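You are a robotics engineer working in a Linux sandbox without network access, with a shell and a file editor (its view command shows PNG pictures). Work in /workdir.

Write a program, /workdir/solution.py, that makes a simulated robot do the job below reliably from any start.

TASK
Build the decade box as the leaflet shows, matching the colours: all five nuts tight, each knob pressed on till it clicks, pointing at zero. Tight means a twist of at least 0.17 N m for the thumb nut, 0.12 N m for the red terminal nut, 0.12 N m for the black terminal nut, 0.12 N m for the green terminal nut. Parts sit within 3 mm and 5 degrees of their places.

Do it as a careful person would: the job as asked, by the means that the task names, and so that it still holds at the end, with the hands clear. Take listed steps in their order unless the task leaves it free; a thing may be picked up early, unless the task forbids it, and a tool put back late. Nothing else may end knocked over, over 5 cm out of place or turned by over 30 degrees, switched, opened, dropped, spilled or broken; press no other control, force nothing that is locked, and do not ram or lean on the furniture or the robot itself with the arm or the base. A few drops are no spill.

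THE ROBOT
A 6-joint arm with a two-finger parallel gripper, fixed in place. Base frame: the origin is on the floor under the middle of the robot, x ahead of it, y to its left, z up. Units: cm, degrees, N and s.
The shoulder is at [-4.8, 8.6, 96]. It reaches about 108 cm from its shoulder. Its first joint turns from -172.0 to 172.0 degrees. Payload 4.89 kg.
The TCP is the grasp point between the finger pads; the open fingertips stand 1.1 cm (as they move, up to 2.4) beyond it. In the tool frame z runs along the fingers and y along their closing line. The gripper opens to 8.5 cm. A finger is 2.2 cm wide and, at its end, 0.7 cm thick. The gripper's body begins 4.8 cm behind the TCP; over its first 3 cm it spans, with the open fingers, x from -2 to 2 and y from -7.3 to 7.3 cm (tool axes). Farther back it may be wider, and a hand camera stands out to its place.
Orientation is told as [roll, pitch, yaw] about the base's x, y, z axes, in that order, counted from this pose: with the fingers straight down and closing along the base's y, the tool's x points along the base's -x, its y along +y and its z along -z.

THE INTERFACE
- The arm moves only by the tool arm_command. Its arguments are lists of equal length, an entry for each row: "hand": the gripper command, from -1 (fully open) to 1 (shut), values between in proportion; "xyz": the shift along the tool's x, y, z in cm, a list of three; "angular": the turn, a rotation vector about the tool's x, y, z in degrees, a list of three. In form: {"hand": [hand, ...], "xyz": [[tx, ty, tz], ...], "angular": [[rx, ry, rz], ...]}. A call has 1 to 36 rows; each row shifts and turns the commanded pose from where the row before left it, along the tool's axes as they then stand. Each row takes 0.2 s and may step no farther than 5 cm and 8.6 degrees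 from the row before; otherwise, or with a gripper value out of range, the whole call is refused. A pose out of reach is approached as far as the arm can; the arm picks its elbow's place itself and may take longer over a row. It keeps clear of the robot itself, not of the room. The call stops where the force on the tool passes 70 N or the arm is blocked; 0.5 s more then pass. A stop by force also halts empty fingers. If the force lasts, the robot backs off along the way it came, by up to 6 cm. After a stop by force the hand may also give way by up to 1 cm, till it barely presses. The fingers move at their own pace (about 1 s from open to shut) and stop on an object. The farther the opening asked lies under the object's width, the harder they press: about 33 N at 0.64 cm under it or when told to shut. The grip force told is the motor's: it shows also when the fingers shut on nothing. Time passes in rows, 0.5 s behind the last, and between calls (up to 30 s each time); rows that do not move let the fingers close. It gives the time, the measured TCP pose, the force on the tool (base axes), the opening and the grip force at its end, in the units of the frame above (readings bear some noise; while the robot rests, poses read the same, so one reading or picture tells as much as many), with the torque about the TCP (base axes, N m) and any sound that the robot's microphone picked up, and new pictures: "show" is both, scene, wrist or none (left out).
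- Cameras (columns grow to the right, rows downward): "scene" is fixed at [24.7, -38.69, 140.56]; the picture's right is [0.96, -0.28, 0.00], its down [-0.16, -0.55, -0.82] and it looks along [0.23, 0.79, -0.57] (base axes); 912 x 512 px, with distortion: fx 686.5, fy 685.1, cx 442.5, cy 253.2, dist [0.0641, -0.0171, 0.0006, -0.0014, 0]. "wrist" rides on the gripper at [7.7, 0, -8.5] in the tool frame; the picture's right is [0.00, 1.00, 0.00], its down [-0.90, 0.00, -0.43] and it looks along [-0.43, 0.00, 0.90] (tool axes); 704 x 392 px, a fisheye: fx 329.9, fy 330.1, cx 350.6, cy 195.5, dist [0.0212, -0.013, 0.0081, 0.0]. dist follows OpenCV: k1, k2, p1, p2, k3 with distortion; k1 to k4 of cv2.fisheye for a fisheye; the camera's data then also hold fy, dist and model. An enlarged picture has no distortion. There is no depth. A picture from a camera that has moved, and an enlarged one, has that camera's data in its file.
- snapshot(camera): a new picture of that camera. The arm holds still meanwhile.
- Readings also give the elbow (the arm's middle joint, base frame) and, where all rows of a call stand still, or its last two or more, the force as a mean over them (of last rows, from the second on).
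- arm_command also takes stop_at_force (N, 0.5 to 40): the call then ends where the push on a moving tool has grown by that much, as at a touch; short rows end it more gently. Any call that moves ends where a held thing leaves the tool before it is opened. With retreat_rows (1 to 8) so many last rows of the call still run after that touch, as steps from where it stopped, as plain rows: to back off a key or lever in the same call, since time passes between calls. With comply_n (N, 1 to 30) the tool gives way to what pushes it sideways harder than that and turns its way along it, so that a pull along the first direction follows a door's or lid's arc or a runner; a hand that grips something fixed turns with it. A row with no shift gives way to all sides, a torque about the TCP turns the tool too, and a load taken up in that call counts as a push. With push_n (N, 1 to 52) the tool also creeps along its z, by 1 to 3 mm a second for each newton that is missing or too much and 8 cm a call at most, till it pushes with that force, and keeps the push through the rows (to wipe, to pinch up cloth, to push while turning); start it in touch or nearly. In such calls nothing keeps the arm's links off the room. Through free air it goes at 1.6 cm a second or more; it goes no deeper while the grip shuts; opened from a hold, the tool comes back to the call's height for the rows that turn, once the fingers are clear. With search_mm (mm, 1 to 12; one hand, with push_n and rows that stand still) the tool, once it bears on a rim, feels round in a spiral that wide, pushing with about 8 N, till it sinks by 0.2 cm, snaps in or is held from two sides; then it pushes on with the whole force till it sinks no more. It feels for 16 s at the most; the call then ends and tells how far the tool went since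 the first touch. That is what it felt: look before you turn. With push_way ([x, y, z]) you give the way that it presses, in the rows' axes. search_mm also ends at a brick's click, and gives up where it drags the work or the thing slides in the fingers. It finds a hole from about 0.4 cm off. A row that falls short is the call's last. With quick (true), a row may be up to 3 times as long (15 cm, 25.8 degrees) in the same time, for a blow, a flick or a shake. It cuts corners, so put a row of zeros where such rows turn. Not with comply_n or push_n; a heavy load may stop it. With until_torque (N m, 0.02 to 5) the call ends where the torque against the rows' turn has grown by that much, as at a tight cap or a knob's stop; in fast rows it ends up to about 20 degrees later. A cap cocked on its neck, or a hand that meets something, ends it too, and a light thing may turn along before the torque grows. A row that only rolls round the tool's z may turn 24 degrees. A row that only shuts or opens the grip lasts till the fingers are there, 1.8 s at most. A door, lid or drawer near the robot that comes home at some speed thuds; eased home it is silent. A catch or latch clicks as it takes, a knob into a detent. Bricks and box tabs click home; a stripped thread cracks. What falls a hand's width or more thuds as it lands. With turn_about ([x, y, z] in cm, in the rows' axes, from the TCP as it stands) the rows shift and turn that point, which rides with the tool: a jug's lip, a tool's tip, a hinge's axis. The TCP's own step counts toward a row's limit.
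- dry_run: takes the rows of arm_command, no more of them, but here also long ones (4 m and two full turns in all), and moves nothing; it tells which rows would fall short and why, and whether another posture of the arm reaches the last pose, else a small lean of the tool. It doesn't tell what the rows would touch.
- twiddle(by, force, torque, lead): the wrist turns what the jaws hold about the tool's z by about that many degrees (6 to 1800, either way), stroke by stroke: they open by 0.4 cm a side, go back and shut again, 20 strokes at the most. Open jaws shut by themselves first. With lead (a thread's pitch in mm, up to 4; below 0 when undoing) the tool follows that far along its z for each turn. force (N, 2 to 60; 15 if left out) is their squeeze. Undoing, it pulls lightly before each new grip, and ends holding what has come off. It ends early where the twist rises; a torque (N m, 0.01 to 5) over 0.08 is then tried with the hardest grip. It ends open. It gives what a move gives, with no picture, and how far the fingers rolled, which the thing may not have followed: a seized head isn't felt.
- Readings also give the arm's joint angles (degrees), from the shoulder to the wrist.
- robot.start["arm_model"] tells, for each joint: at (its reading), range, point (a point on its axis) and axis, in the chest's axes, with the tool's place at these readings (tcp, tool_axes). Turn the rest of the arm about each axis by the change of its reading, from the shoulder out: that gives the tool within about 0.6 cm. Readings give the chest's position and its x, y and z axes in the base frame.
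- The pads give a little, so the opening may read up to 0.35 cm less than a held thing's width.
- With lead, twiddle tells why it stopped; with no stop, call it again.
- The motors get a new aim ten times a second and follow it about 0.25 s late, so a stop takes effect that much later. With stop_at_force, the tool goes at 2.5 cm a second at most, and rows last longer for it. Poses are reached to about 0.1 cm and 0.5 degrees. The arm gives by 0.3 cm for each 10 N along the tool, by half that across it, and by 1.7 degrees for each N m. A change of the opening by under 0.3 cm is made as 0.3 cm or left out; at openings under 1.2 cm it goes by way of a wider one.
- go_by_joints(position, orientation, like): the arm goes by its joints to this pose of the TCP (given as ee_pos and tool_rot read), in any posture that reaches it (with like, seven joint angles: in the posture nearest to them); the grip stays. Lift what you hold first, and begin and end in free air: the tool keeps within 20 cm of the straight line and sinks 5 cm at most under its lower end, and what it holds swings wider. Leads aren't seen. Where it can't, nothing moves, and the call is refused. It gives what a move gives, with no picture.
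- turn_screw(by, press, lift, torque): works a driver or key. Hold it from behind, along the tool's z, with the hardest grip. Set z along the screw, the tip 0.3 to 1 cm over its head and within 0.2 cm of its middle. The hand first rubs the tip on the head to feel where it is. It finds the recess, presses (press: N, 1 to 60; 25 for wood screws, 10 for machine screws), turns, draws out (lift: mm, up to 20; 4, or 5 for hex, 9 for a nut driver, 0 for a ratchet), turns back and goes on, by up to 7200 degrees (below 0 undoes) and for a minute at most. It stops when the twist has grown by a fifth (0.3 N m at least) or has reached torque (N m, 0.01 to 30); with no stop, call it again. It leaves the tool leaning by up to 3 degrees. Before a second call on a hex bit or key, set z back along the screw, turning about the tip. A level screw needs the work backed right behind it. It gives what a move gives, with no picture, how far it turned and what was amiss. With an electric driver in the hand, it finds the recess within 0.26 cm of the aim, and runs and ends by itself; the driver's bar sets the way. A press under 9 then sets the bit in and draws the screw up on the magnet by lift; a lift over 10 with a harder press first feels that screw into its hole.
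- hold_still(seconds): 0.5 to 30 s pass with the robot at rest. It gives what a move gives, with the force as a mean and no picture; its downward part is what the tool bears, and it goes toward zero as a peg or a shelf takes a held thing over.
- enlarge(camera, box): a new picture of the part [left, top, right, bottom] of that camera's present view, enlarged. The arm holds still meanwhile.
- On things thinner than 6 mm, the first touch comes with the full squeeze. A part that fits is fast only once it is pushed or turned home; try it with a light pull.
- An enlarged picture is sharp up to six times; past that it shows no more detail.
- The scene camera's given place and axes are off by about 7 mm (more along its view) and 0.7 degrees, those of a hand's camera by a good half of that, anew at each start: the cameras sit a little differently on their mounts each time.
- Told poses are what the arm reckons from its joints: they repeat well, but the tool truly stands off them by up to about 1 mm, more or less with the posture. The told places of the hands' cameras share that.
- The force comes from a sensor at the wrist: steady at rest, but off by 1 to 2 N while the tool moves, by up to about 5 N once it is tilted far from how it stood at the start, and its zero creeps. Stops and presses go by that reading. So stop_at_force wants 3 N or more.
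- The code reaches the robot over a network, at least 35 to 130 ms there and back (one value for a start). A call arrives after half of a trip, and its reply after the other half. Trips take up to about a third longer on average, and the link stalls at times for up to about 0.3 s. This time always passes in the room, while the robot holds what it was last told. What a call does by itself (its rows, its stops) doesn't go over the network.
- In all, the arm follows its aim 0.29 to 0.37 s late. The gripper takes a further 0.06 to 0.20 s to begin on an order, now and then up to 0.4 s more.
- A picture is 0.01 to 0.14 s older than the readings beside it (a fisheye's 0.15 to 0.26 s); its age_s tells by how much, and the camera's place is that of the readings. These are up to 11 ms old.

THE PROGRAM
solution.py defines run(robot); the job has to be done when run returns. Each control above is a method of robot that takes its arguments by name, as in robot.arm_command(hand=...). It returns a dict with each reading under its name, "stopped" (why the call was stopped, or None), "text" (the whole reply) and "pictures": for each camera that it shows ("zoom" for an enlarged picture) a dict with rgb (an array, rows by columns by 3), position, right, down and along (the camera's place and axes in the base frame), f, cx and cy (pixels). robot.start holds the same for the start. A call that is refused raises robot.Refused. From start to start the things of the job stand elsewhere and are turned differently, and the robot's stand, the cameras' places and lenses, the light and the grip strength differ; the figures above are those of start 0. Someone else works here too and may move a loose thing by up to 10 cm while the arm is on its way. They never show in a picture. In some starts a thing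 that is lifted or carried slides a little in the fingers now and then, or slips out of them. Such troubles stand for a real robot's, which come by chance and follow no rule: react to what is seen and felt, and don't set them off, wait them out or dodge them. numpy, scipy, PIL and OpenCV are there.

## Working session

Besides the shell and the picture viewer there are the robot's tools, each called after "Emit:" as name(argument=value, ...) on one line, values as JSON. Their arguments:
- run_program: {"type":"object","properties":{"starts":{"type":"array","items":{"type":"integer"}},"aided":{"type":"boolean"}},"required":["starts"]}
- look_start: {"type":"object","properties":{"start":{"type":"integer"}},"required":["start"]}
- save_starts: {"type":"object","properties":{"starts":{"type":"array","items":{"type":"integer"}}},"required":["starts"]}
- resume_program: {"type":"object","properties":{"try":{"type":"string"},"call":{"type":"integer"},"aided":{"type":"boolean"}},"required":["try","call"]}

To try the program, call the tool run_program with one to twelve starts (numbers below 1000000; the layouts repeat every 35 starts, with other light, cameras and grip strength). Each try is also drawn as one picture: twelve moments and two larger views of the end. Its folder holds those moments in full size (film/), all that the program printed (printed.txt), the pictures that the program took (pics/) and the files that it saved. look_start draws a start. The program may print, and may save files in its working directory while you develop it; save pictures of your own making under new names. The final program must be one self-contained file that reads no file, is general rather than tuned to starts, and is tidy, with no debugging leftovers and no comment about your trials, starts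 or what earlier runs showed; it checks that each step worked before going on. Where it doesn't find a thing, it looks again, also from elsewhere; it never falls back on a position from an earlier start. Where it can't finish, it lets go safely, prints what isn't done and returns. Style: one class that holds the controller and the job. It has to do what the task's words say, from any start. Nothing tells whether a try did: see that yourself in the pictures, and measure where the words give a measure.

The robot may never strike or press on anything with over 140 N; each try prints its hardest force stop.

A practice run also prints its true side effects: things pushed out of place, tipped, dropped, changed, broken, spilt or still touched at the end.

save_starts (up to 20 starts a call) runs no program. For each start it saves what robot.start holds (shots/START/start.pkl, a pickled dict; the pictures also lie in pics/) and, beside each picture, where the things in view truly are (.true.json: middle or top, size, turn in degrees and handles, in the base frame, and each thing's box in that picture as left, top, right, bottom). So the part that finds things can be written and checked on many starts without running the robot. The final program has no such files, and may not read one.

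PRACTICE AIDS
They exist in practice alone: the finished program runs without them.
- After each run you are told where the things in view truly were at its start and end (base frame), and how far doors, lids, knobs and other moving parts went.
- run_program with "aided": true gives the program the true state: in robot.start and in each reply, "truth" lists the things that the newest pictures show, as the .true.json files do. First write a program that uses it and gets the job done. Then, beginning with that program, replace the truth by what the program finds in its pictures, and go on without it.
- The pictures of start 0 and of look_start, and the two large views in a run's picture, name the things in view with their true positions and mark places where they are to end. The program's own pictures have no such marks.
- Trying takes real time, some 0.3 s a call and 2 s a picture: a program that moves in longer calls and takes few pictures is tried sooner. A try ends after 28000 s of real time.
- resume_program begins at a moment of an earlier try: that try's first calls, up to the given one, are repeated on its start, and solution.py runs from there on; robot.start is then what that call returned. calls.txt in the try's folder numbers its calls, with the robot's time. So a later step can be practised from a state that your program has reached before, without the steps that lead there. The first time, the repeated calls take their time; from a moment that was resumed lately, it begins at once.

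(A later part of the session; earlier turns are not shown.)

```bash
cd /workdir; sed -n 1,400p src/e_builder.py
```

```text
# ---------------------------------------------------------------- the robot and the job

BENCH_GUESS = 74.0          # only for the first look; the bench's height is then measured
MOST_STRETCH = 81.3         # from the shoulder to the wrist
MOST_ROLL, STROKE = 169.0, 162.0    # of the last joint, either way: to get somewhere, and to spin a nut
CLEARANCE = 0.9             # how much wider than a part the fingers open to take it
CARRY_HEIGHT = 8.2          # of the lowest point of the hand or its load, over the bench
MOST_LEAN = 50.5            # of the hand; any more, and the wrist comes down to the bench
SLANTS = (0, -15, 15, -30, 30, -40, 40, -50)           # of the fingers against the axis of a part that stands
FALLEN_SLANTS = (40, 50, 70, 90, 110, 130, 140, 160, 180)  # and of one that doesn't
DETOUR = 1.0                # the cost of standing a part elsewhere for a better grip
NUDGES = [(0, 0), (0.12, 0), (-0.12, 0), (0, 0.12), (0, -0.12)]


class DecadeBoxBuilder:
    def __init__(self, robot):
        self.robot = robot
        self.note(robot.start)
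        self.aim, self.hand = self.tool.copy(), 8.5
        self.shoulder = np.add(robot.start["chest position"], robot.start["arm_model"]["point"][0])
        self.lens = make_view(robot.start["pictures"]["wrist"], np.eye(4))
        self.camera, self.mount = inverse(self.tool) @ self.lens.told, np.eye(4)
        self.mats = []                          # the bench mat's colour in the whole pictures so far
        self.parts = list_parts()
        self.panel = next(part for part in self.parts if part.kind == "panel")
        self.bench, self.case, self.rest, self.site = BENCH_GUESS, None, None, None
        self.ground = self.distances = self.bare = None
        self.load = self.held = None            # the part in the fingers, and its pose in the tool frame
        self.play = np.eye(4)                   # the case's pose as seen from the panel that lies on it

    # ------------------------------------------------------------ moving

    def note(self, reply):
        self.reply, self.opening = reply, reply["gripper_width"]
        turn = Rotation.from_euler("xyz", reply["tool_rot"], degrees=True).as_rotvec(degrees=True)
        self.tool = pose(reply["ee_pos"], turn=turn) @ FINGERS_DOWN

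    def posture(self, tool):
        """For a pose of the tool: the arm's stretch, its first and last joints, the line of its last links."""
        wrist = tool[:3, 3] - 24.2 * tool[:3, 2] - self.shoulder
        pan = bearing_of(wrist) - np.degrees(np.arcsin(min(1, 13.4 / length(wrist[:2]))))
        link = np.cross(heading(pan + 90), tool[:3, 2])
        link /= length(link)
        forearm = wrist + 10 * link - 13.4 * heading(pan + 90)
        return SimpleNamespace(stretch=length(forearm), pan=pan, roll=-bearing_of(link @ tool[:3, :3]),
                               links=self.shoulder + [wrist, wrist + 11.5 * link, forearm, 0.7 * forearm])

    def reaches(self, tool, spare=0.0):
        posture = self.posture(tool)
        return posture.stretch < MOST_STRETCH - spare and abs(posture.roll) < MOST_ROLL

    def turning(self, tool):
        """A small cost for the roll of the wrist that it takes to get there."""
        return abs(self.posture(tool).roll - self.posture(self.aim).roll) / 2000

    def drawn_in(self, tool):
        """The pose, drawn towards the robot as far as it takes to reach it."""
        while self.posture(tool).stretch > MOST_STRETCH and length((tool[:3, 3] - self.shoulder)[:2]) > 30:
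            tool = shifted(tool, -0.1 * heading(bearing_of(tool[:3, 3] - self.shoulder)))
        return tool

    def path(self, start, goal, step=4.5, pivot=(0, 0, 0)):
        """Rows that take the tool's point `pivot` along a line, rolling the way that the last joint allows."""
        a, b = start @ pose(pivot), goal @ pose(pivot)
        swing = np.cross(a[:3, 2], b[:3, 2])
        swing *= np.degrees(np.arctan2(length(swing), a[:3, 2] @ b[:3, 2])) / max(length(swing), 1e-9)
        before, after = self.posture(start), self.posture(goal)
        twist = after.roll - before.roll - wrap(after.pan - before.pan)
        twist += wrap(yaw_of(inverse(pose(turn=swing) @ a) @ b) - twist)
        count = int(max(length(b[:3, 3] - a[:3, 3]) / step, length(swing) / 5, 0 if not any(pivot) else abs(twist) / 6)) + 1
        spin = twist - np.clip(twist, -6.5 * count, 6.5 * count)
        shares = [(i / count, float(i > count // 2)) for i in range(1, count + 1)]
        spins = int(np.ceil(abs(spin) / 22))
        shares[count // 2:count // 2] = [(count // 2 / count, i / spins) for i in range(1, spins + 1)]
        rows = []
        for along, spun in shares:
            row = pose(turn=swing * along) @ a @ pose(yaw=(twist - spin) * along + spin * spun)
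            row[:3, 3] = a[:3, 3] + along * (b[:3, 3] - a[:3, 3])
            rows.append(row @ inverse(pose(pivot)))
        return rows

    def send(self, rows, hands=None, **options):
        """Runs the rows, which are poses of the tool. Tells whether a touch or a twist ended them early."""
        hands = [float(1 - opening / 4.25) for opening in hands or [self.hand] * len(rows)]
        for first in range(0, len(rows), 36):
            batch, last = rows[first:first + 36], first + 36 >= len(rows)
            steps = [inverse(a) @ b for a, b in zip([self.aim, *batch], batch)]
            self.note(self.robot.arm_command(
                hand=hands[first:first + 36], xyz=[step[:3, 3].round(5).tolist() for step in steps],
                angular=[turn_of(step).round(5).tolist() for step in steps],
                **{name: value for name, value in options.items() if last or name != "show"}))
            stopped, short = self.reply["stopped"] or "", "out of reach" in self.reply["text"]
            if "on the row's line" in stopped and length(batch[-1][:3, 3] - self.aim[:3, 3]) > 0.01:
                way = batch[-1][:3, 3] - self.aim[:3, 3]
                self.aim = shifted(batch[-1], way * ((self.tool - batch[-1])[:3, 3] @ way) / (way @ way))
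            else:
                self.aim = self.tool.copy() if stopped or short else batch[-1]
            if self.load and (self.opening < self.load.width / 3 or "left the tool" in stopped):
                lost, self.load = self.load, None
                lost.last_seen = self.tool[:3, 3]
                raise RuntimeError(f"the {lost.name} slipped out of the fingers")
            if stopped and "asked" not in stopped:
                raise RuntimeError(f"the arm stopped {stopped}")
            if short and length((self.tool - batch[-1])[:3, 3]) > 1:
                raise RuntimeError("the arm couldn't get there")
            if stopped:
                return True
        return False

    def move(self, goal, step=4.5, still=0, **options):
        return self.send(self.path(self.aim, goal, step) + [goal] * still, **options)

    def grip(self, opening):
        self.hand = min(opening, 8.5)
        self.send([self.aim])

    def trim(self, share):
        """Takes part of the miss between the aim and the measured pose as the aim's own error."""
        miss = inverse(self.aim) @ self.tool
        self.aim = self.aim @ pose(share * miss[:3, 3], turn=share * turn_of(miss))

    def settle(self, goal):
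        """Brings the held part to rest as near to its place at this tool pose as the joints allow."""
        for _ in range(4):
            above = shifted(goal, 0.3 * UP)
            self.send(self.path(self.aim, above, 1.5) + [above] + self.path(above, goal, 0.11))
            miss = inverse(goal @ self.held) @ self.tool @ self.held
            if length(miss[:2, 3]) < 0.04 and abs(miss[2, 3]) < 0.1 and length(turn_of(miss)) < 0.4:
                return
            self.trim(0.6)

    def body(self):
        """Points that fill the hand and its load, in the tool frame."""
        load = [apply(self.held, fill(self.load.shape))] if self.load else []
        return np.concatenate([hand_points(max(self.opening, self.hand)), *load])

    def raised(self, tool, height=CARRY_HEIGHT):
        """The pose, lifted until the hand and its load are at least this high over the bench."""
        body = self.body()
        tool = self.drawn_in(shifted(tool, max(0, self.bench + height - apply(tool, body)[:, 2].min()) * UP))
        while self.room(apply(tool, body), self.load).min() < 0.5 and tool[2, 3] < self.bench + 20:
            tool = self.drawn_in(shifted(tool, UP))
        return tool

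    def travel(self, goal, **options):
        """Goes up, across at the lowest height that is clear of everything, and down to the goal."""
        pivot = tuple(self.held[:3, 3]) if self.load is self.panel else (0, 0, 0)
        body = self.body()
        for height in (CARRY_HEIGHT, 10.5, 13, 16):
            start, end = self.raised(self.aim, height), self.raised(goal, height)
            across = self.path(start, end, 3 if self.load else 4.5, pivot)
            points = np.concatenate([apply(row, body) for row in self.path(start, end, 1.5, pivot)])
            if self.room(points[points[:, 2] < self.bench + 15], self.load).min(initial=9) > 0.7:
                break
        self.send(self.path(self.aim, start, 2) + [start] + across + self.path(end, goal, 2) + [goal], **options)
        self.trim(0.3)

    # ------------------------------------------------------------ what stands where

    def place_of(self, part, height):
        return self.case @ pose([*part.seat, height])

    def scene(self, but=None):
        """The things that have a model, as (shape, pose)."""
        things = [(case_shape(), self.case)] if self.case is not None else []
        if self.panel.placed:
            things = [([block("steel", (11, 5.6), 0, RIM), *pin_shape()], self.case), (rest_shape(), self.rest)]
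        for part in self.parts:
            if part is not but and part.placed:
                things.append((part.shape, self.place_of(part, part.home)))
            elif part is not but and part.pose is not None:
                things.append((part.shape, part.pose))
        return things

    def room(self, points, but=None):
        """How far each point is from the nearest thing, the bench apart."""
        gap = gaps(self.scene(but), points)
        if self.distances is not None:
            step = length(self.ground[1, 0] - self.ground[0, 0])
            cells = apply(inverse(self.site), points) / step + [*(np.array(self.bare.shape) - 1) / 2, 0]
            mapped = ndimage.map_coordinates(self.distances, np.moveaxis(cells, -1, 0), order=1, mode="nearest")
            gap = np.minimum(gap, np.where(cells[..., 2] < self.distances.shape[2], mapped, np.inf))
        return gap

    def crowding(self, tool, opening, but):
        """What it costs to put the hand there: nothing with room to spare, 1 or more where it would touch."""
        links = self.posture(tool).links
        housings = np.linspace(links[:-1], links[1:], 4).reshape(-1, 1, 3) + 4.3 * np.r_[np.eye(3), -np.eye(3)]
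        points = np.concatenate([apply(tool, hand_points(opening)), *housings])
        squeeze = np.maximum(1.2 - self.room(points, but), 0)
        lowest = self.bench + np.where(length(points - tool[:3, 3]) > 6, 1.5, 0.1)
        return squeeze.max() ** 3 + 3 * (squeeze ** 2).mean() + 100 * (points[:, 2] < lowest).any()

    def floor(self):
        """The points of the ground, lifted where the case or the panel covers them."""
        floor = self.ground.copy()
        plates = [(self.case, PANEL_TOP)] if self.panel.placed else [(self.case, BOARD_TOP), (self.panel.pose, 0.2)]
        for frame, face in plates:
            covered = (abs(apply(inverse(frame), self.ground)[..., :2]) < (10.8, 5.4)).all(axis=-1)
            floor[covered, 2] = frame[2, 3] + face
        return floor

    # ------------------------------------------------------------ looking

    def view_of(self, picture):
        usual = np.median(self.mats, axis=0) if self.mats else None
        view = make_view(picture, self.mount, [(finger_shape(self.opening), self.tool)], usual)
        if view.fisheye is not None:
            self.mats.append(view.mat)
        return view

    def look_from(self, place, yaw):
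        """A whole wrist picture from high over this place."""
        tool = self.drawn_in(pose([*place[:2], self.bench + 30], yaw) @ FINGERS_DOWN)
        self.hand = 8.5
        self.travel(tool, show="wrist")
        return self.view_of(self.reply["pictures"]["wrist"])

    def zoom(self, points):
        """An enlarged wrist picture that holds these points."""
        self.lens.frame = self.tool @ self.camera @ self.mount
        pixels, size = project(self.lens, points), np.array(self.lens.looks.shape[::-1])
        low, high = np.clip(pixels.min(axis=0), 0, size - 30), np.clip(pixels.max(axis=0), 30, size)
        reply = self.robot.enlarge(camera="wrist", box=[int(value) for value in (*low, *high)])
        return self.view_of(reply["pictures"]["zoom"])

    def zoom_on(self, shape, frame, margin):
        points = fill(shape)
        return self.zoom(apply(frame, points[:, None] + margin * np.r_[np.eye(3), -np.eye(3)]).reshape(-1, 3))

    def find_panel(self):
        """Looks where the scene camera points, then further round the robot, until the panel is seen."""
        camera = self.robot.start["pictures"]["scene"]
        eye, along = np.array(camera["position"]), np.array(camera["along"])
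        spot = eye + along * (self.bench - eye[2]) / along[2] - self.shoulder
        for change in (0, 25, 50, -25, -50):
            way = bearing_of(spot) + change
            place = self.shoulder + np.clip(length(spot[:2]) - 12, 45, 75) * heading(way)
            view = self.look_from(place, way)
            level = np.array([*place[:2], self.bench + PANEL_REST])
            self.panel.pose = find_plate([view], self.panel.shape, level, 0.2, "light")
            if self.panel.pose is not None:
                return
        raise RuntimeError("the dial panel wasn't found")

    def calibrate(self):
        """Measures the camera's mount and the bench's height on the panel, from several sides."""
        middle, way = self.panel.pose[:3, 3], bearing_of(self.panel.pose[:3, 3] - self.shoulder)
        views = [self.look_from(middle - 5 * heading(way) + side * heading(way + 90), way) for side in (22, -22)]
        for swing, tilt, distance in ((0, 0, 38), (-100, -15, 27), (0, 20, 23), (100, -15, 27)):
            tool = pose(yaw=way + swing, turn=(0, tilt, 0)) @ FINGERS_DOWN
            camera = tool @ self.camera @ pose(turn=(14, 0, 0))
            self.travel(self.drawn_in(shifted(tool, middle - distance * camera[:3, 2] - camera[:3, 3])))
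            views.append(self.zoom_on(self.panel.shape[:1], self.panel.pose, 1.5))
        self.mount, self.panel.pose = sit_of_camera(views, self.panel.pose)
        self.bench, self.rest = self.panel.pose[2, 3] - PANEL_REST, self.panel.pose
        outward = yaw_of(self.panel.pose) + 90
        outward += 180 * (abs(wrap(outward - way)) > 90)
        self.site = pose([*self.panel.pose[:2, 3], self.bench], outward) @ pose([12, 0, 0])
        self.ground = apply(self.site, grid(42, 58, 0.5))

    def survey(self, wide=False):
        """Looks over the bench from six places: finds the case, the panel and the loose parts, maps the rest."""
        stations = [(-17, 24), (4, 24), (4, 0), (4, -24), (-17, -24), (-17, 0)]
        if wide:
            stations = [(-24, 36), (-6, 40), (8, 14), (8, -14), (-6, -40), (-24, -36), (-24, -12), (-24, 12)]
        views = [self.look_from(apply(self.site, [x, y, 0]), yaw_of(self.site)) for x, y in stations]
        self.find_case_and_panel(views)
        loose = [part for part in self.parts if not part.placed and part is not self.panel]
        for part in loose:
            part.last_seen, part.pose = part.last_seen if part.pose is None else part.pose[:3, 3], None
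        find_parts(views, self.floor(), loose, self.scene())
        inside = ([block("steel", (11, 5.6), 0, RIM)], self.case)
        under = [] if self.panel.placed else [([block("white", (11, 5.6), -PANEL_REST, 0)], self.panel.pose)]
        self.distances, self.bare = map_obstacles(views, self.ground, [inside, *under, *self.scene()])

    def find_case_and_panel(self, views):
        panel, level = self.panel, self.site[:3, 3]
        if panel.placed:
            case = find_plate(views, panel.shape, level + RIM * UP, 0.2, "light")
        else:
            case = find_plate(views, case_shape(), level, BOARD_TOP, "green")
            found = find_plate(views, panel.shape, level + PANEL_REST * UP, 0.2, "light",
                               panel.rests if panel.upset else panel.rests[:1])
            if found is None:
                panel.upset = True
                raise RuntimeError("the panel wasn't found")
            on_its_rest = tilt_of(found) < 2 and abs(found[2, 3] - self.bench - PANEL_REST) < 0.5
            panel.pose = pose([*found[:2, 3], self.bench + PANEL_REST], yaw_of(found)) if on_its_rest else found
        if case is not None:
            self.case = pose([*case[:2, 3], self.bench], yaw_of(case))
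        elif not self.panel_hides_case():
            raise RuntimeError("the case wasn't found")

    def panel_hides_case(self):
        if self.case is None or self.panel.pose is None:
            return False
        return (abs(apply(inverse(self.case), self.panel.pose[:3, 3])[:2]) < (20, 10)).all()

    def measure_case(self):
        """Measures the case afresh from where the hand is: by its inside, or by the panel and the posts."""
        load = [(self.load.shape, self.tool @ self.held)] if self.load else []
        on_top = self.panel.placed
        others = load + [(part.shape, self.place_of(part, part.home)) for part in self.parts
                         if part.placed and part is not self.panel and (part.kind == "deck") != on_top]
        lid = pose([0, 0, RIM])
        shape, guess = (self.panel.shape, self.case @ inverse(self.play) @ lid) if on_top else (case_shape(), self.case)
        view = self.zoom_on([block("steel", (10, 5), 0 if not on_top else RIM, RIM)], self.case, 0.5)
        result = max((fit([view], shape, guess, (1, 1, 0, 0, 0, 3), others, (*coarse, 0.12, 0.06, 0.04), 0.2)
                      for coarse in ((0.6, 0.3), ())), key=lambda result: result.support)
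        if result.share < 0.35:
            raise RuntimeError("the case isn't where it was")
        self.case = result.pose
        if on_top:
            box = result.pose @ inverse(lid)
            bare = [part.seat for part in self.parts if part.kind == "terminal nut" and not part.placed]
            posts = [disc("brass", 0.24, 5.8, POST_TOP - 0.1, at) for at in bare]
            if posts:
                found = fit([self.zoom_on(posts, box, 1)], posts, box, (0.2, 0.2, 0, 0, 0, 0),
                            [(shape, result.pose), *others], (0.15, 0.08, 0.04), 0.05)
                if found.share > 0.5 and length((found.pose - box)[:3, 3]) < 0.2:
                    self.play = inverse(box) @ found.pose
            self.case = box @ self.play

    def measure_loose(self, part, any_turn=False):
        """Measures a loose part from close by, with the hand over it."""
        others, guess = self.scene(part), part.pose
        view = self.zoom_on(part.shape, guess, 1.2)
        if part is not self.panel:
            guess = match([view], part.shape, turned(np.eye(4), guess[:3, 3], 30, True) if any_turn else [guess],
                          others, 0.8, 0.1)[1]
        if any_turn:
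            guess = best_turn([view], part, guess, others)
        result = fit([view], part.shape, guess, (1, 1, 0, 0, 0, 8 * part.keyed), others,
                     (0.4, 0.2, 0.1, 0.05, 0.04), 0.2 if part is self.panel else 0.1)
        if result.share < 0.5:
            raise RuntimeError(f"the {part.name} isn't where it was")
        part.pose = result.pose

    def inspect(self, part):
        """Finds how a part that may have fallen lies, from close by and from three sides."""
        place, others, views = footing(part.shape, part.pose), self.scene(part), []
        self.hand = 8.5
        for swing in (-100, 0, 100):
            self.travel(self.raised(pose(place, bearing_of(place - self.shoulder) + swing) @ FINGERS_DOWN))
            views.append(self.zoom_on([disc("bench", bounds(part.shape)[1], 0, 2)], pose(place), 1.5))
        result = find_rest(views, part, place, others)
        if result.share < 0.38:
            part.not_at.append(place)
            raise RuntimeError(f"the {part.name} isn't where it seemed to be")
        height = footing(part.shape, result.pose)[2] - self.bench
        part.pose, part.not_at = shifted(result.pose, -height * (height < 0.3) * UP), []
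        if tilt_of(part.pose) < 6:
            part.pose, part.upset = pose(footing(part.shape, part.pose), yaw_of(part.pose)), height > 0.3
        if tilt_of(part.pose) < 35:
            part.pose = best_turn(views, part, part.pose, others)

    def measure_load(self):
        """Measures how the part lies in the fingers now; it may have slid down or swung in them."""
        part, guess, others = self.load, self.tool @ self.held, self.scene(self.load)
        view = self.zoom_on(part.shape, guess, 0.8)
        spacing, large = 0.2 if part is self.panel else 0.07, part.kind in ("deck", "panel")
        twist = 8 * (part.keyed and part.kind != "deck")
        best = fit([view], part.shape, guess, (0.3, 0.3, 0.3 * large, 3 * large, 3 * large, twist),
                   others, (0.15, 0.08, 0.04), spacing)
        needed = best.share + (0.03 if large else 0.12)
        slides = [(0, 0)] + [(depth, swing) for depth in (0, 0.6) for swing in (-10, 10) if best.share < 0.65]
        for depth, swing in slides:
            guess = self.tool @ pose([0, 0, 1.5 + depth], turn=(0, swing, 0)) @ pose([0, 0, -1.5]) @ self.held
            slid = fit([view], part.shape, guess, (1, 1, 1, 10, 10, 8 * part.keyed),
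                       others, (0.6, 0.6, 0.3, 0.15, 0.08, 0.04), spacing)
            if slid.share > needed:
                best, needed = slid, slid.share
        if best.share < 0.5:
            raise RuntimeError(f"the {part.name} has shifted in the fingers")
        if part.kind == "knob" and abs(yaw_of(inverse(best.pose) @ best_turn([view], part, best.pose, others))) > 10:
            raise RuntimeError(f"the {part.name} points another way than it seemed to")
        self.held = inverse(self.tool) @ best.pose

    def seen_at_place(self, part, *heights):
        """The part's pose if it is seen at its place in the case at one of these heights, or else None."""
        self.measure_case()
        view = self.zoom_on(part.shape, self.place_of(part, np.mean(heights)), 1.0)
        for place in (self.place_of(part, height) for height in heights):
            result = fit([view], part.shape, place, (0.3, 0.3, 0.3, 0, 0, 8 * part.keyed), self.scene(part))
            miss = inverse(place) @ result.pose
            if result.share > 0.4 and length(miss[:3, 3]) < 0.3 and abs(yaw_of(miss)) < 5:
                return result.pose
        return None

    # ------------------------------------------------------------ picking up and putting down

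    def grasps_on(self, part, frame):
        """The ways to grip a part: (the tool's pose, how often it must be put down before it can be seated)."""
        if part is self.panel:
            return [(frame @ pose([x, 0.6, part.grip + fingertip(part.width)], yaw) @ FINGERS_DOWN, 0)
                    for x, _ in HANDLES for yaw in (90, -90)]
        grasps, stands = [], tilt_of(frame) < 35
        for slant in SLANTS if stands else [side * slant for slant in FALLEN_SLANTS for side in (-1, 1)]:
            across, along = np.sin(np.radians(abs(slant))), np.cos(np.radians(slant))
```

```bash
cd /workdir; sed -n 400,800p src/e_builder.py
```

```text
            across, along = np.sin(np.radians(abs(slant))), np.cos(np.radians(slant))
            beyond, height = min(1.1 * across, 0.8), part.grip + 1.1 * across
            if not stands:
                radius = 1.35 if part.kind == "deck" else part.width / 2
                beyond = min(beyond, max(0, radius - 0.15 - 1.1 * abs(along)))
            if not stands and part.kind != "deck":
                height = 0.05 + 1.1 * across if along > 0 else 2 * bounds(part.shape)[0][2] - 0.2 - 1.1 * across
            elif along < -0.1:
                continue
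            tips = pose([np.sign(slant) * beyond, 0, height], turn=(0, -slant, 0))
            detours = np.interp(abs(slant), [0, 1, 50, 51, 140, 141], [0, 1, 1, 1.5, 1.5, 2])
            for back in [0] if stands else [0, 0.3]:
                tool = tips @ FINGERS_DOWN @ pose([0, 0, -fingertip(part.width) - back])
                grasps += [(frame @ pose(yaw=spin) @ tool, detours + back) for spin in range(0, 360, 5)]
        return [(tool, detours) for tool, detours in grasps if tilt_of(tool @ FINGERS_DOWN) < MOST_LEAN]

    def seating(self, part, held):
        """The cheapest way to hold the part at its place in the case: (cost, the part's pose there)."""
        place = self.place_of(part, part.stops)
        options = [(np.inf, place)]
        for spin in [0] if part.keyed else range(0, 360, 30):
            tool = place @ pose(yaw=spin) @ inverse(held)
            if self.reaches(tool):
                cost = self.crowding(tool, part.width + 0.7, part) + self.turning(tool)
                options.append((cost, place @ pose(yaw=spin)))
        return min(options, key=lambda option: option[0])

    def plan_grasp(self, part):
        """The best grip. One at a slant, or one that won't do for seating the part, costs a detour."""
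        best, least = None, 50
        for tool, detours in self.grasps_on(part, part.pose):
            if self.reaches(tool, 0.3):
                cost = detours * DETOUR + tilt_of(tool @ FINGERS_DOWN) / 200 + self.turning(tool)
                for failed in (inverse(other) @ tool for other in part.blocked):
                    cost += 1.5 * (length(failed[:3, 3]) < 2 and length(turn_of(failed)) < 25)
                if cost < least:
                    cost += self.crowding(tool, part.width + CLEARANCE, part)
                if cost < least and part.keyed and not detours:
                    seating = self.seating(part, inverse(tool) @ part.pose)[0]
                    cost += seating if part is self.panel else min(seating, DETOUR)
                if cost < least:
                    best, least = tool, cost
        if best is None:
            part.blocked.append(part.pose)
            raise RuntimeError(f"the {part.name} is out of reach")
        return best

    def pick(self, part):
        if part.pose is None:
            part.not_at.clear()
            raise RuntimeError(f"the {part.name} wasn't found")
        inspected = part.upset and part is not self.panel
        if inspected:
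            self.inspect(part)
        self.hand = part.width + CLEARANCE
        if not inspected and part.kind in ("deck", "knob"):
            self.travel(self.raised(self.plan_grasp(part) @ pose([-6, 0, 0])))
            self.measure_loose(part, any_turn=True)
        grasp, planned = self.plan_grasp(part), part.pose
        self.travel(self.raised(grasp @ pose([0, 0, -2])))
        if not inspected:
            self.measure_loose(part)
        moved = part.pose @ inverse(planned) if part is self.panel else pose((part.pose - planned)[:3, 3])
        self.close_on(part, moved @ grasp)

    def close_on(self, part, grasp):
        """Brings the open fingers round the part, from above and at last along their length, and grips."""
        before = grasp @ pose([0, 0, -2.5 if part is self.panel else -2])
        above = self.raised(before)
        if not self.send(self.path(self.aim, above) + self.path(above, before, 0.5), stop_at_force=6):
            self.trim(0.8)
            if self.move(grasp, 0.3, stop_at_force=6):
                self.move(self.tool @ pose([0, 0, -0.1]))
        if length((self.tool - grasp)[:3, 3]) > 0.55 or "leant on" in self.reply["text"]:
            part.blocked.append(grasp)
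            self.move(self.tool @ pose([0, 0, -1]), 0.5)
            raise RuntimeError(f"the hand met something on its way to the {part.name}")
        self.grip(0)
        if not -0.25 < self.opening - part.width < 0.35:
            part.blocked.append(grasp)
            raise RuntimeError(f"the fingers didn't close on the {part.name}")
        self.load, self.held = part, inverse(self.tool) @ part.pose
        self.held[1, 3] *= part is self.panel
        part.pose = None

    def release(self):
        """Opens the fingers a little and lifts them clear."""
        width, self.load = self.opening, None
        self.grip(width + 0.7)
        self.move(self.raised(self.aim), 1.5, still=2)

    def way_to_set_down(self):
        """How the held part is best put down: on its foot if the hand can lean so far, else on its side.

        Where the hand leans far, the part is left a little tipped, and drops the rest of the way.
        """
        def cost(frame):
            lean = tilt_of(frame @ inverse(self.held) @ FINGERS_DOWN)
            return lean + 100 * (tilt_of(frame) > 1) + 100 * (tilt_of(frame) > 100) + 1000 * (lean > MOST_LEAN + 5)

        spins = [0] if self.load.kind == "deck" else range(0, 360, 5)
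        rest = min((rest @ pose(yaw=spin) for rest in self.load.rests for spin in spins), key=cost)
        hand = rest @ inverse(self.held) @ FINGERS_DOWN
        hinge = np.cross(hand[:3, 2], UP)
        rest = pose(turn=hinge / max(length(hinge), 1e-9) * np.clip(tilt_of(hand) - 36, 0, 11)) @ rest
        return shifted(rest, -footing(self.load.shape, rest))

    def next_grasps(self, rest):
        """A few of the grips that will suit the held part best, once it has settled from this pose."""
        settled = min(self.load.rests, key=lambda other: abs(tilt_of(other) - tilt_of(rest)))
        costs = [(detours * DETOUR + tilt_of(tool @ FINGERS_DOWN) / 200, tool)
                 for tool, detours in self.grasps_on(self.load, settled)]
        least = min(cost for cost, _ in costs)
        tools = [tool for cost, tool in costs if cost < least + 1e-4]
        return tools[::max(1, len(tools) // 8)]

    def free_place(self):
        """A pose on bare bench for the held part, near by, with room for the hand now and when it comes back."""
        def cost_of(tool, spare):
            return self.crowding(tool, self.load.width + CLEARANCE, None) + 50 * (not self.reaches(tool, spare))

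        def cost_later(place):
            return np.sort([cost_of(place @ tool, 2) for tool in grasps])[:max(1, len(grasps) - 2)].mean()

        here, rest = self.tool @ self.held, self.way_to_set_down()
        step, grasps = length(self.ground[1, 0] - self.ground[0, 0]), self.next_grasps(rest)
        room = np.minimum(step * ndimage.distance_transform_edt(self.bare),
                          gaps(self.scene(), self.ground + 0.5 * UP, 6))
        away = length((self.ground - self.shoulder)[..., :2])
        usable = (away > 42) & (away < 86) & (room > 2.5) & (length((self.ground - here[:3, 3])[..., :2]) > 3)
        score = 8 * np.minimum(room, 5) - length(self.ground - here[:3, 3]) * 0.5 + 100
        best, least = None, 40
        for cell in peaks(score * usable, 9, 0)[:16]:
            for place in (pose(self.ground[cell], yaw) for yaw in range(0, 360, 20)):
                tool = shifted(place @ rest @ inverse(self.held), 0.5 * UP)
                cost = self.turning(tool) - score[cell] / 40
                if cost < least:
                    cost += cost_of(tool, 1)
                if cost < least:
                    cost += min(cost_later(place), 10)
                if cost < least:
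                    best, least = place @ rest, cost
        if best is None:
            raise RuntimeError(f"there is no place for the {self.load.name}")
        return best

    def put_down(self):
        """Sets the held part down on the bench, or lays the panel back on its rest."""
        part = self.load
        place = self.rest if part is self.panel else self.free_place()
        tool = place @ inverse(self.held)
        self.travel(self.raised(tool))
        if not self.move(shifted(tool, 1.5 * UP), 0.5, stop_at_force=6):
            self.move(shifted(tool, -UP), 0.15, stop_at_force=3)
        part.pose, part.upset = place, tilt_of(place) > 1
        self.release()

    # ------------------------------------------------------------ the steps

    def fetch(self, part):
        """Ends holding the part along its axis. One that needs another grip is first stood on a free place."""
        for _ in range(5):
            self.pick(part)
            if tilt_of(self.held @ FINGERS_DOWN) < 8 and self.seating(part, self.held)[0] < 1.2 * DETOUR:
                return
            self.put_down()
        raise RuntimeError(f"no grip on the {part.name} lets it be put in its place")

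    def lower_onto(self, part):
        """Lowers the held part onto its pin or into its seat, and checks by the depth that it went on."""
        spin = inverse(self.place_of(part, part.stops)) @ self.seating(part, self.held)[1]

        def tool_at(height, nudge=(0, 0)):
            return self.place_of(part, height) @ spin @ inverse(self.held) @ pose([*nudge, 0])

        for _ in range(2):
            self.travel(self.raised(tool_at(part.meets, (0, 0) if part is self.panel else (-2, 0))))
            if part is not self.panel:
                self.measure_case()
            self.measure_load()
            self.move(self.raised(tool_at(part.meets)))
            for nudge in NUDGES:
                self.settle(tool_at(part.meets + 0.25, nudge))
                if not self.move(tool_at(part.stops - 0.7, nudge), 0.12, stop_at_force=3.5):
                    raise RuntimeError(f"the {part.name} met nothing at its place")
                foot = (inverse(self.case) @ self.tool @ self.held)[2, 3]
                if foot < part.stops + min(0.25, 0.45 * (part.meets - part.stops)):
                    return
        raise RuntimeError(f"the {part.name} wouldn't go onto its place")

    def run_down(self, part):
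        """Spins the nut down its thread in long strokes, till it bears."""
        axis, self.load = self.tool @ self.held, None
        self.hand = part.width + 0.7
        tool = pose(axis[:3, 3], yaw_of(self.tool)) @ pose([0, 0, part.grip + fingertip(part.width)]) @ FINGERS_DOWN
        self.grip(self.hand)
        self.move(tool, 0.1, still=1)
        self.trim(0.5)
        first, stalls = part.turned, 0
        while part.turned < THREAD + 800:
            back = -STROKE - self.posture(self.aim).roll
            sag = (self.tool - tool)[2, 3] + (part.turned - first) / 360 * PITCH - self.reply["ft_force"][2] / 29
            start = shifted(self.aim, -np.clip(0.7 * sag, -0.2, 0.2) * UP)
            rows = [start @ pose(yaw=back * i / 14) for i in range(15)]
            self.send([self.aim, *rows, rows[-1]], [self.hand] * 16 + [0])
            before = self.posture(self.tool).roll
            bears = self.send([self.aim @ pose(yaw=2 * STROKE * i / 14) for i in range(1, 15)], [0] * 14,
                              until_torque=0.08)
            part.turned += self.posture(self.tool).roll - before
            if abs(self.opening - part.width) > 0.25:
                raise RuntimeError(f"the {part.name} came off its thread")
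            stalls = stalls + 1 if bears else 0
            if bears and (part.turned > THREAD - 220 or stalls > 2):
                return

    def tighten(self, part):
        """Twists the nut till the wrist feels well over the torque that counts as tight."""
        for margin in (1.45, 1.3, 1.15, 1.1):
            self.note(self.robot.twiddle(by=360, force=15, torque=round(part.tight * margin, 3), lead=10 * PITCH))
            self.aim, self.hand = self.tool.copy(), self.opening
            if "rose to the torque asked" in (self.reply["stopped"] or ""):
                return
        raise RuntimeError(f"the {part.name} didn't come tight")

    def press(self, part):
        """Presses the knob till it clicks: in the grip, and failing that with the shut fingers on its cap."""
        for depth in (1.1, 0.3):
            self.move(shifted(self.aim, -depth * UP), 0.1, still=2)
            if self.reply.get("heard"):
                self.move(shifted(self.tool, 0.05 * UP), 0.3)
                return
        self.move(shifted(self.tool, 0.05 * UP), 0.3)
        self.release()
        self.grip(0)
        cap = pose(self.place_of(part, part.home + 1.75 + fingertip(0))[:3, 3], yaw_of(self.aim)) @ FINGERS_DOWN
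        self.move(shifted(cap, 0.5 * UP), 0.3)
        self.move(shifted(cap, -1.8 * UP), 0.1, stop_at_force=32)
        if not self.reply.get("heard"):
            raise RuntimeError(f"the {part.name} didn't click")

    def install(self, part):
        """Puts the part on its place, fastens it, and checks by eye that it sits there."""
        if not part.placed:
            if part is self.panel and not self.panel_hides_case():
                grasp = self.plan_grasp(part)
                self.travel(self.raised(self.place_of(part, part.home) @ inverse(part.pose) @ grasp))
                self.measure_case()
            self.fetch(part)
            self.lower_onto(part)
            part.placed = True
        if not part.fastened:
            if part.kind == "knob":
                self.press(part)
            elif part.kind.endswith("nut"):
                self.run_down(part)
                self.tighten(part)
            part.fastened = True
        self.release()
        if part is self.panel:
            self.measure_case()
        elif self.seen_at_place(part, part.home) is None:
            raise RuntimeError(f"the {part.name} isn't seen at its place")
        part.done = True

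    # ------------------------------------------------------------ after a mishap

    def clear_hand(self):
        """Puts down a loose part that is held, and lifts the hand clear."""
        if self.load and not self.load.placed:
            self.put_down()
        self.release()

    def take_stock(self, part, wide):
        """Finds out where the part is now. One that sits on its place is gripped again to be fastened."""
        self.clear_hand()
        part.upset = True
        self.survey(wide)
        place = self.place_of(part, part.home)
        if part is self.panel or not (part.placed or part.pose is None or length((part.pose - place)[:2, 3]) < 2):
            return
        above = self.raised(pose(place[:3, 3], bearing_of(place[:3, 3] - self.shoulder)) @ FINGERS_DOWN)
        self.travel(above)
        found = self.seen_at_place(part, part.home, (part.home + part.stops) / 2, part.stops)
        if found is None and part.placed:
            part.placed, part.fastened, part.turned = False, False, 0.0
            self.survey(wide)
        elif found is not None:
            part.placed, part.pose = True, None
            if not part.fastened and part.stops > part.home:
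                part.pose, self.hand = found, part.width + CLEARANCE
                grasp = self.plan_grasp(part)
                self.travel(self.raised(grasp))
                self.close_on(part, grasp)

    def drag(self, part):
        """Draws a part out into the open under the tips of the shut fingers."""
        foot = footing(part.shape, part.pose)
        top = foot + UP * (apply(part.pose, fill(part.shape))[:, 2].max() - foot[2])
        tools = [pose(top, yaw, (0, slant, 0)) @ FINGERS_DOWN @ pose([1.1 * np.sign(slant), 0, -fingertip(0)])
                 for slant in SLANTS for yaw in range(0, 360, 15)]
        shifts = [3.5 * heading(way) for way in range(0, 360, 15)]
        body = apply(part.pose, fill(part.shape))
        shift = max(shifts, key=lambda shift: np.mean([self.room(body + shift * share, part).min() for share in (
            0.25, 0.5, 1)]) - 0.05 * length(foot + shift - self.shoulder))
        tools = [tool for tool in tools if self.reaches(tool, 0.3) and self.reaches(shifted(tool, shift))]
        if not tools:
            raise RuntimeError(f"the {part.name} is out of reach")
        tool = min(tools, key=lambda tool: self.crowding(tool, 0, part) + tilt_of(tool @ FINGERS_DOWN) / 200)
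        self.hand = 0
        self.travel(self.raised(tool))
        if not self.move(shifted(tool, UP), 0.5, stop_at_force=6):
            self.move(shifted(tool, -1.2 * UP), 0.15, stop_at_force=4)
        if abs((self.tool - tool)[2, 3]) < 0.9:
            self.move(shifted(self.tool, -0.3 * UP), 0.15, still=1)
            self.move(shifted(self.aim, shift), 0.3, stop_at_force=20)
        self.move(self.raised(self.aim), 1.5)

    def make_room(self, part):
        """For a part that the hand can't get at: moves a loose neighbour away, or else drags the part out."""
        def distance(other):
            return length(footing(other.shape, other.pose) - footing(part.shape, part.pose))

        loose = [other for other in self.parts if other.pose is not None and other is not part
                 and other is not self.panel]
        nearest = min(loose, key=distance, default=None)
        part.blocked.clear()
        if nearest and distance(nearest) < 4.5 and not nearest.blocked:
            nearest.upset = True
            self.pick(nearest)
            self.put_down()
        else:
            self.inspect(part)
            self.drag(part)
            self.survey()

    # ------------------------------------------------------------ the job

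    def succeeds(self, tries, step, *arguments):
        """Calls the step with the count of its failures so far, till it works or the tries are used up."""
        for failures in range(tries):
            try:
                step(failures, *arguments)
                return True
            except (RuntimeError, self.robot.Refused) as trouble:
                print(f"Trouble: {trouble}.")
        return False

    def get_bearings(self, failures):
        self.find_panel()
        self.calibrate()
        self.survey(wide=failures % 2 == 1)

    def see_to(self, failures, part):
        if failures:
            self.take_stock(part, wide=failures % 3 == 0)
            if len(part.blocked) > 1 and part.pose is not None and part is not self.panel:
                self.make_room(part)
        self.install(part)

    def withdraw(self, failures):
        if failures < 2:
            self.clear_hand()
        else:
            self.release()
        self.move(self.raised(self.aim, 16))

    def build(self):
        if self.succeeds(4, self.get_bearings):
            for part in self.parts:
                if not self.succeeds(15, self.see_to, part):
                    break
        self.succeeds(3, self.withdraw)
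        missing = [part.name for part in self.parts if not part.done]
        print("Not done: " + ", ".join(missing) + "." if missing else "The decade box is built.")


def run(robot):
    DecadeBoxBuilder(robot).build()
```

```bash
cd /workdir; cat dev/rl.py dev/ed.py dev/show.sh dev/debug.py dev/plan.py dev/mk.sh; ls runs/025_start10; cat runs/025_start10/printed.txt | head -80
```

```text
# helpers to replay logs of the debug build
import sys,pickle,time
sys.path.insert(0,'/workdir'); sys.path.insert(0,'/workdir/dev')
from lib import *
from mont import montage
np.set_printoptions(precision=3,suppress=True,linewidth=190)
def load(run):
    out=[]
    for tag,q,st,tr in pickle.load(open(f'/workdir/runs/{run}/log.pkl','rb')):
        q=dict(q); q['rgb']=cv2.imdecode(q['rgb'],1); out.append(SimpleNamespace(tag=tag,pic=q,st=SimpleNamespace(**st),truth=tr))
    mats=[]
    for e in out:
        e.usual=np.median(mats,axis=0) if mats else None
        if e.pic.get('model')=='fisheye': mats.append(mat_colour(e.pic['rgb'],e.usual))
    return out
def view(e): return make_view(e.pic,e.st.mount,[(finger_shape(e.st.opening),e.st.tool)],e.usual)
class Stub:
    Refused=KeyError
    def __init__(s,k): s.start=pickle.load(open(f'/workdir/shots/{k%35}/start.pkl','rb'))
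def builder(run,e):
    b=DecadeBoxBuilder(Stub(int(run.split('start')[1]))); s=e.st
    b.tool=s.tool; b.aim=s.tool.copy(); b.opening=s.opening; b.mount=s.mount; b.case=s.case; b.held=s.held; b.bench=s.bench; b.play=s.play
    for p,(n,po,pl) in zip(b.parts,s.parts): p.pose=po; p.placed=pl
    b.load=next((p for p in b.parts if p.name==s.load and p.pose is None and not p.placed),None) or next((p for p in b.parts if p.name==s.load),None)
    b.rest=getattr(s,'rest',None); b.site=getattr(s,'site',None)
    if b.site is not None: b.ground=apply(b.site,grid(42,58,0.5))
    return b
def draw(e,results=(),scale=1):
    im=cv2.resize(e.pic['rgb'][...,::-1].copy(),None,fx=scale,fy=scale)
    for r in results:
        for ed in r.edges:
            px=project(ed.view,apply(r.pose,ed.local))
            for p,g in zip(px,ed.good): cv2.circle(im,tuple(int(v) for v in np.rint((p+.5)*scale-.5)),1,(0,255,0) if g else (255,0,255),-1)
    return im
import lib
RES=[]
_f=lib.fit
def _fit(views,shape,guess,*a,**k):
    r=_f(views,shape,guess,*a,**k); r.guess=guess; RES.append(r); return r
lib.fit=_fit
def resurvey(run,L,first):
    """a builder after the survey whose first picture is L[first]"""
    e0=next(e for e in L if e.tag=='survey'); b=builder(run,L[first])
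    if b.site is None:
        P=e0.st.parts[4][1]; outward=yaw_of(P)+90; outward+=180*(abs(wrap(outward-bearing_of(P[:3,3]-b.shoulder)))>90)
        b.site=pose([*P[:2,3],b.bench],outward)@pose([12,0,0]); b.ground=apply(b.site,grid(42,58,0.5))
    n=0
    while first+n<len(L) and L[first+n].tag=='survey': n+=1
    it=iter(L[first:first+n]); b.look_from=lambda *a: view(next(it)); b.survey(wide=n==8); return b
def mapimage(b,scale=3):
    h=((b.distances<0).sum(axis=2)*0.5); im=cv2.applyColorMap(np.clip(h*16,0,255).astype(np.uint8),cv2.COLORMAP_JET); im[h==0]=(90,90,90); im[b.bare]=(200,200,200)
    im[gaps(b.scene(),b.ground+0.4*UP)<0]=(255,255,255) ; return cv2.resize(im[::-1,::-1],None,fx=scale,fy=scale,interpolation=cv2.INTER_NEAREST)
LOOKCOL=np.array([(160,120,90),(0,0,255),(0,220,255),(0,200,0),(255,60,0),(90,60,50),(0,0,0),(255,255,255),(200,0,200)],np.uint8)
def sub(path,a,b,n=1):
    s=open(path).read(); assert s.count(a)>=1,(path,a); open(path,'w').write(s.replace(a,b) if n==0 else s.replace(a,b,n))
def between(path,a,b,new):
    s=open(path).read(); i=s.index(a); j=s.index(b,i); open(path,'w').write(s[:i]+new+s[j:])
A,B,C,D,E=('/workdir/src/%s.py'%n for n in('a_geometry','b_models','c_pictures','d_finding','e_builder'))
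DBG='/workdir/dev/debug.py'
#!/bin/sh
# show.sh run from_pattern nth lines
awk -v p="$2" -v n="${3:-1}" -v m="${4:-40}" '$0 ~ p {c++} c>=n && !/fit measure_loose/ && !/fit measure_case/ && k<m {print; k++}' /workdir/runs/$1/debug.txt | sed -e 's/; the commanded pose is now the measured one//' -e 's/the force on the tool changed by as much as was asked/touch/' -e 's/arm_command //' | cut -c1-${5:-170}


# ---- development wrapper
import pickle, time
np.set_printoptions(precision=3, suppress=True, linewidth=190)
import builtins
_OUT = open('debug.txt', 'w')
def print(*a, **k):
    builtins.print(*a, file=_OUT, flush=True)
    if str(a[0]).startswith(('Trouble', 'Not done', 'The decade')): builtins.print(*a)
_CALLS = []; _LOG = []; _S = SimpleNamespace(b=None, truth=None, tag='')
def _state(b):
    return dict(tool=b.tool, opening=b.opening, mount=b.mount, case=b.case, held=b.held, load=b.load and b.load.name, bench=b.bench, time=b.reply['time'], play=b.play, site=b.site, rest=b.rest,
                parts=[(p.name, p.pose, p.placed) for p in b.parts])
def _true(*names):
    for t in _S.truth or []:
        if all(n in t['name'] for n in names): print('      TRUE', t['name'], t['centre'], t['yaw'], t['tilt'], t['foot_top_z'])
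class _Robot:
    def __init__(s, robot): s._r = robot; s.start = robot.start; s.Refused = robot.Refused; s.n = 0
    def __getattr__(s, name):
        def call(**k):
            r = getattr(s._r, name)(**k); s.n += 1; _CALLS.append((s.n, name, _S.tag, {a: v for a, v in k.items() if a not in ('xyz', 'angular', 'hand')}, {a: v for a, v in r.items() if a not in ('pictures', 'truth')}))
            if r.get('truth'): _S.truth = r['truth']
            if 'ee_pos' in r and (r['stopped'] or r.get('heard') or name != 'arm_command' or _S.tag in ('press', 'run_down')):
                print('    #%d' % s.n, name, 't', r['time'], r['ee_pos'], r['tool_rot'], 'F', r['ft_force'], 'Tz', r['torque'][2], 'w', r['gripper_width'], 'g', r['grip_force'], r.get('heard', ''), r.get('fingers rolled', ''), (r['stopped'] or '')[:150].replace("; the commanded pose now lies on the row's line, as far along as the tool got", ''))
            return r
        return call
_fit = fit
def fit(views, shape, guess, slack, *a, **k):
    r = _fit(views, shape, guess, slack, *a, **k)
    if _S.tag.startswith(('measure', 'seen_at')):
        d = inverse(guess) @ r.pose; print('      fit', _S.tag, len(_LOG) - 1, d[:3, 3], turn_of(d).round(2), 'share %.2f' % r.share, sum(len(e.local) for e in r.edges))
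    return r
def _wrap(name):
    f = getattr(DecadeBoxBuilder, name)
    def g(b, *a, **k):
        old, _S.tag = _S.tag, name; part = a[0] if a and hasattr(a[0], 'kind') else None; t0 = time.time()
        if name in ('install', 'pick', 'lower_onto', 'put_down', 'survey', 'run_down', 'press', 'tighten', 'inspect', 'drag', 'make_room', 'take_stock'): print(' ' * (name != 'install') * 2 + name, part.name if part else '', 't', b.reply['time'], '#%d' % b.robot.n, flush=True)
        try: r = f(b, *a, **k)
        finally: _S.tag = old
        if name == 'calibrate': print('mount', b.mount[:3, 3], turn_of(b.mount), 'bench', b.bench)
        if name == 'survey': print('   case', b.case[:3, 3], yaw_of(b.case), [(p.name, None if p.pose is None else p.pose[:2, 3].round(1).tolist()) for p in b.parts if not p.placed])
        if name == 'survey' and b.reply['time'] > 45: [print('      TRUE', t['name'], t['centre'], t['yaw'], t['tilt'], t['foot_top_z']) for t in _S.truth or [] if t['tilt']]
        if name == 'plan_grasp': print('    grasp', r[:3, 3], 'yaw %.0f lean %.0f' % (yaw_of(r), tilt_of(r @ FINGERS_DOWN)), 'crowd %.2f' % b.crowding(r, part.width + CLEARANCE, part), 'stretch %.1f roll %.0f' % (b.posture(r).stretch, b.posture(r).roll), '%.1fs' % (time.time() - t0))
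        if name == 'pick': print('    held', b.held[:3, 3], 'w', b.opening, 'g', b.reply['grip_force'])
        if name == 'settle': m = inverse(a[0] @ b.held) @ b.tool @ b.held; print('    settled', m[:3, 3], turn_of(m).round(2), 't', b.reply['time'])
        if name == 'lower_onto': print('    foot', (inverse(b.place_of(part, 0)) @ b.tool @ b.held)[:3, 3])
        if name == 'inspect': print('      think', apply(part.pose, bounds(part.shape)[0]), 'tilt %.0f' % tilt_of(part.pose), 'heading %.0f' % bearing_of(part.pose[:3, 2]))
        if name == 'free_place': print('    place', r[:3, 3], 'tilt %.0f lean %.0f' % (tilt_of(r), tilt_of(r @ inverse(b.held) @ FINGERS_DOWN)), '%.1fs' % (time.time() - t0))
        if name in ('measure_loose', 'seen_at_place', 'inspect') and part is not b.panel: _true(*part.name.replace('brass', '').split())
        if name == 'measure_load': _true(*b.load.name.replace('brass', '').replace('white', '').split()); print('      think', apply(b.tool @ b.held, bounds(b.load.shape)[0]), 'yaw %.1f tilt %.1f' % (yaw_of(b.tool @ b.held), tilt_of(b.tool @ b.held)))
        return r
    setattr(DecadeBoxBuilder, name, g)
for _n in ('install', 'pick', 'lower_onto', 'put_down', 'survey', 'run_down', 'press', 'calibrate', 'plan_grasp', 'settle', 'measure_loose', 'measure_load', 'measure_case', 'find_panel', 'tighten', 'inspect', 'seen_at_place', 'drag', 'make_room', 'take_stock', 'free_place'):
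    _wrap(_n)
_view_of = DecadeBoxBuilder.view_of
def _logged(b, picture):
    q = dict(picture); q['rgb'] = cv2.imencode('.png', picture['rgb'])[1]; _LOG.append((_S.tag, q, _state(b), _S.truth)); return _view_of(b, picture)
DecadeBoxBuilder.view_of = _logged
_send = DecadeBoxBuilder.send
def _dropping(b, rows, hands=None, **o):
    i = next((i for i, p in enumerate(b.parts) if p is b.load), None)
    if i in _S.plan and _S.tag in ('lower_onto', 'put_down') and len(rows) > 5 and hands is None:
        share = _S.plan.pop(i); top = next(j for j in range(1, len(rows)) if np.allclose(rows[j], rows[j - 1], atol=1e-6))
        j = int(round(top + share * (len(rows) - top))) if share >= 0 else max(1, int(top * (1 + share)))
        j = min(j, len(rows) - 1); rows = rows[:j + 1] + [rows[j]] * 10; hands = [0] * j + [b.load.width + 2] * 5 + [0] * 6
        print('Trouble INJECTED drop of', b.load.name, 'row', j, 'of', len(rows), rows[j][:3, 3])
    return _send(b, rows, hands, **o)
DecadeBoxBuilder.send = _dropping
def run(robot):
    b = DecadeBoxBuilder(_Robot(robot))
    k = min(_EE, key=lambda k: length(np.subtract(_EE[k], robot.start['ee_pos'][:2])))
    _S.plan = dict(PLAN.get(k, {})) if length(np.subtract(_EE[k], robot.start['ee_pos'][:2])) < 0.1 else {}
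    drags = set(DRAG.get(k, ())) if _S.plan else set(); stock = b.take_stock
    def stocked(part, wide):
        stock(part, wide); i = [p is part for p in b.parts].index(True)
        if i in drags and part.pose is not None: drags.discard(i); part.blocked += [np.eye(4)] * 2; print('Trouble INJECTED blocked', part.name)
    b.take_stock = stocked
    if LIMIT is not None:
        inner = b.install
        def limited(part):
            if [p is part for p in b.parts].index(True) >= LIMIT: raise KeyboardInterrupt
            inner(part)
        b.install = limited
    try: b.build()
    except KeyboardInterrupt: print('limit reached')
    finally: pickle.dump(_LOG, open('log.pkl', 'wb')); pickle.dump(_CALLS, open('calls.pkl', 'wb'))
# part index: 0-3 decks, 4 panel, 5-6 thumb nuts, 7-9 collars, 10-12 terminal nuts, 13-16 knobs
PLAN = {8: {0: 0.05, 5: 0.1, 10: 0.0, 14: 0.1},
        11: {1: 0.1, 6: 0.0, 8: 0.1, 13: 0.05},
        17: {3: 0.15, 6: 0.1, 10: 0.1, 14: 0.0},
        117: {0: 0.0, 4: 1.0, 7: 0.0, 11: 0.0, 15: 0.0},
        77: {2: 0.0, 4: 0.5, 8: 0.0, 12: 0.05, 16: 0.0},
        84: {1: 0.7, 5: 0.8, 9: 0.0, 13: 0.9},
        121: {3: 0.0, 6: 0.0, 10: 0.9, 14: 0.0}}
DRAG = {8: [5], 17: [3], 77: [12], 121: [14]}
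#!/bin/sh
cd /workdir; dev/build.sh; cat dev/lib.py dev/debug.py dev/plan.py > solution.py; echo "LIMIT = ${1:-None}" >> solution.py
python3 - >> solution.py <<'P'
import pickle
exec(open('/workdir/dev/plan.py').read())
print('_EE =', {k: tuple(pickle.load(open(f'/workdir/shots/{k}/start.pkl','rb'))['ee_pos'][:2]) for k in [0, *PLAN]})
P
python3 -c "import ast;ast.parse(open('solution.py').read())"
calls.pkl
calls.txt
debug.txt
film
film.png
log.pkl
pics
printed.txt
solution.py
Trouble: the green deck slipped out of the fingers.
Trouble: the hand met something on its way to the yellow knob.
Trouble: the hand met something on its way to the yellow knob.
Trouble: the arm stopped stopped in row 8: the arm was blocked (forearm on something outside); the commanded pose is now the measured one.
Trouble: the hand met something on its way to the yellow knob.
Trouble: the hand met something on its way to the yellow knob.
Trouble: the arm stopped stopped in row 9: the arm was blocked (forearm on something outside); the commanded pose is now the measured one.
Trouble: the hand met something on its way to the yellow knob.
Trouble: the hand met something on its way to the yellow knob.
Trouble: the arm stopped stopped in row 8: the arm was blocked (forearm on something outside); the commanded pose is now the measured one.
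Trouble: the hand met something on its way to the yellow knob.
Trouble: the hand met something on its way to the yellow knob.
Trouble: the arm stopped stopped in row 9: the arm was blocked (forearm on something outside); the commanded pose is now the measured one.
Trouble: the hand met something on its way to the yellow knob.
Trouble: the hand met something on its way to the yellow knob.
Trouble: the arm stopped stopped in row 9: the arm was blocked (forearm on something outside); the commanded pose is now the measured one.
Not done: yellow knob, green knob, blue knob.
```

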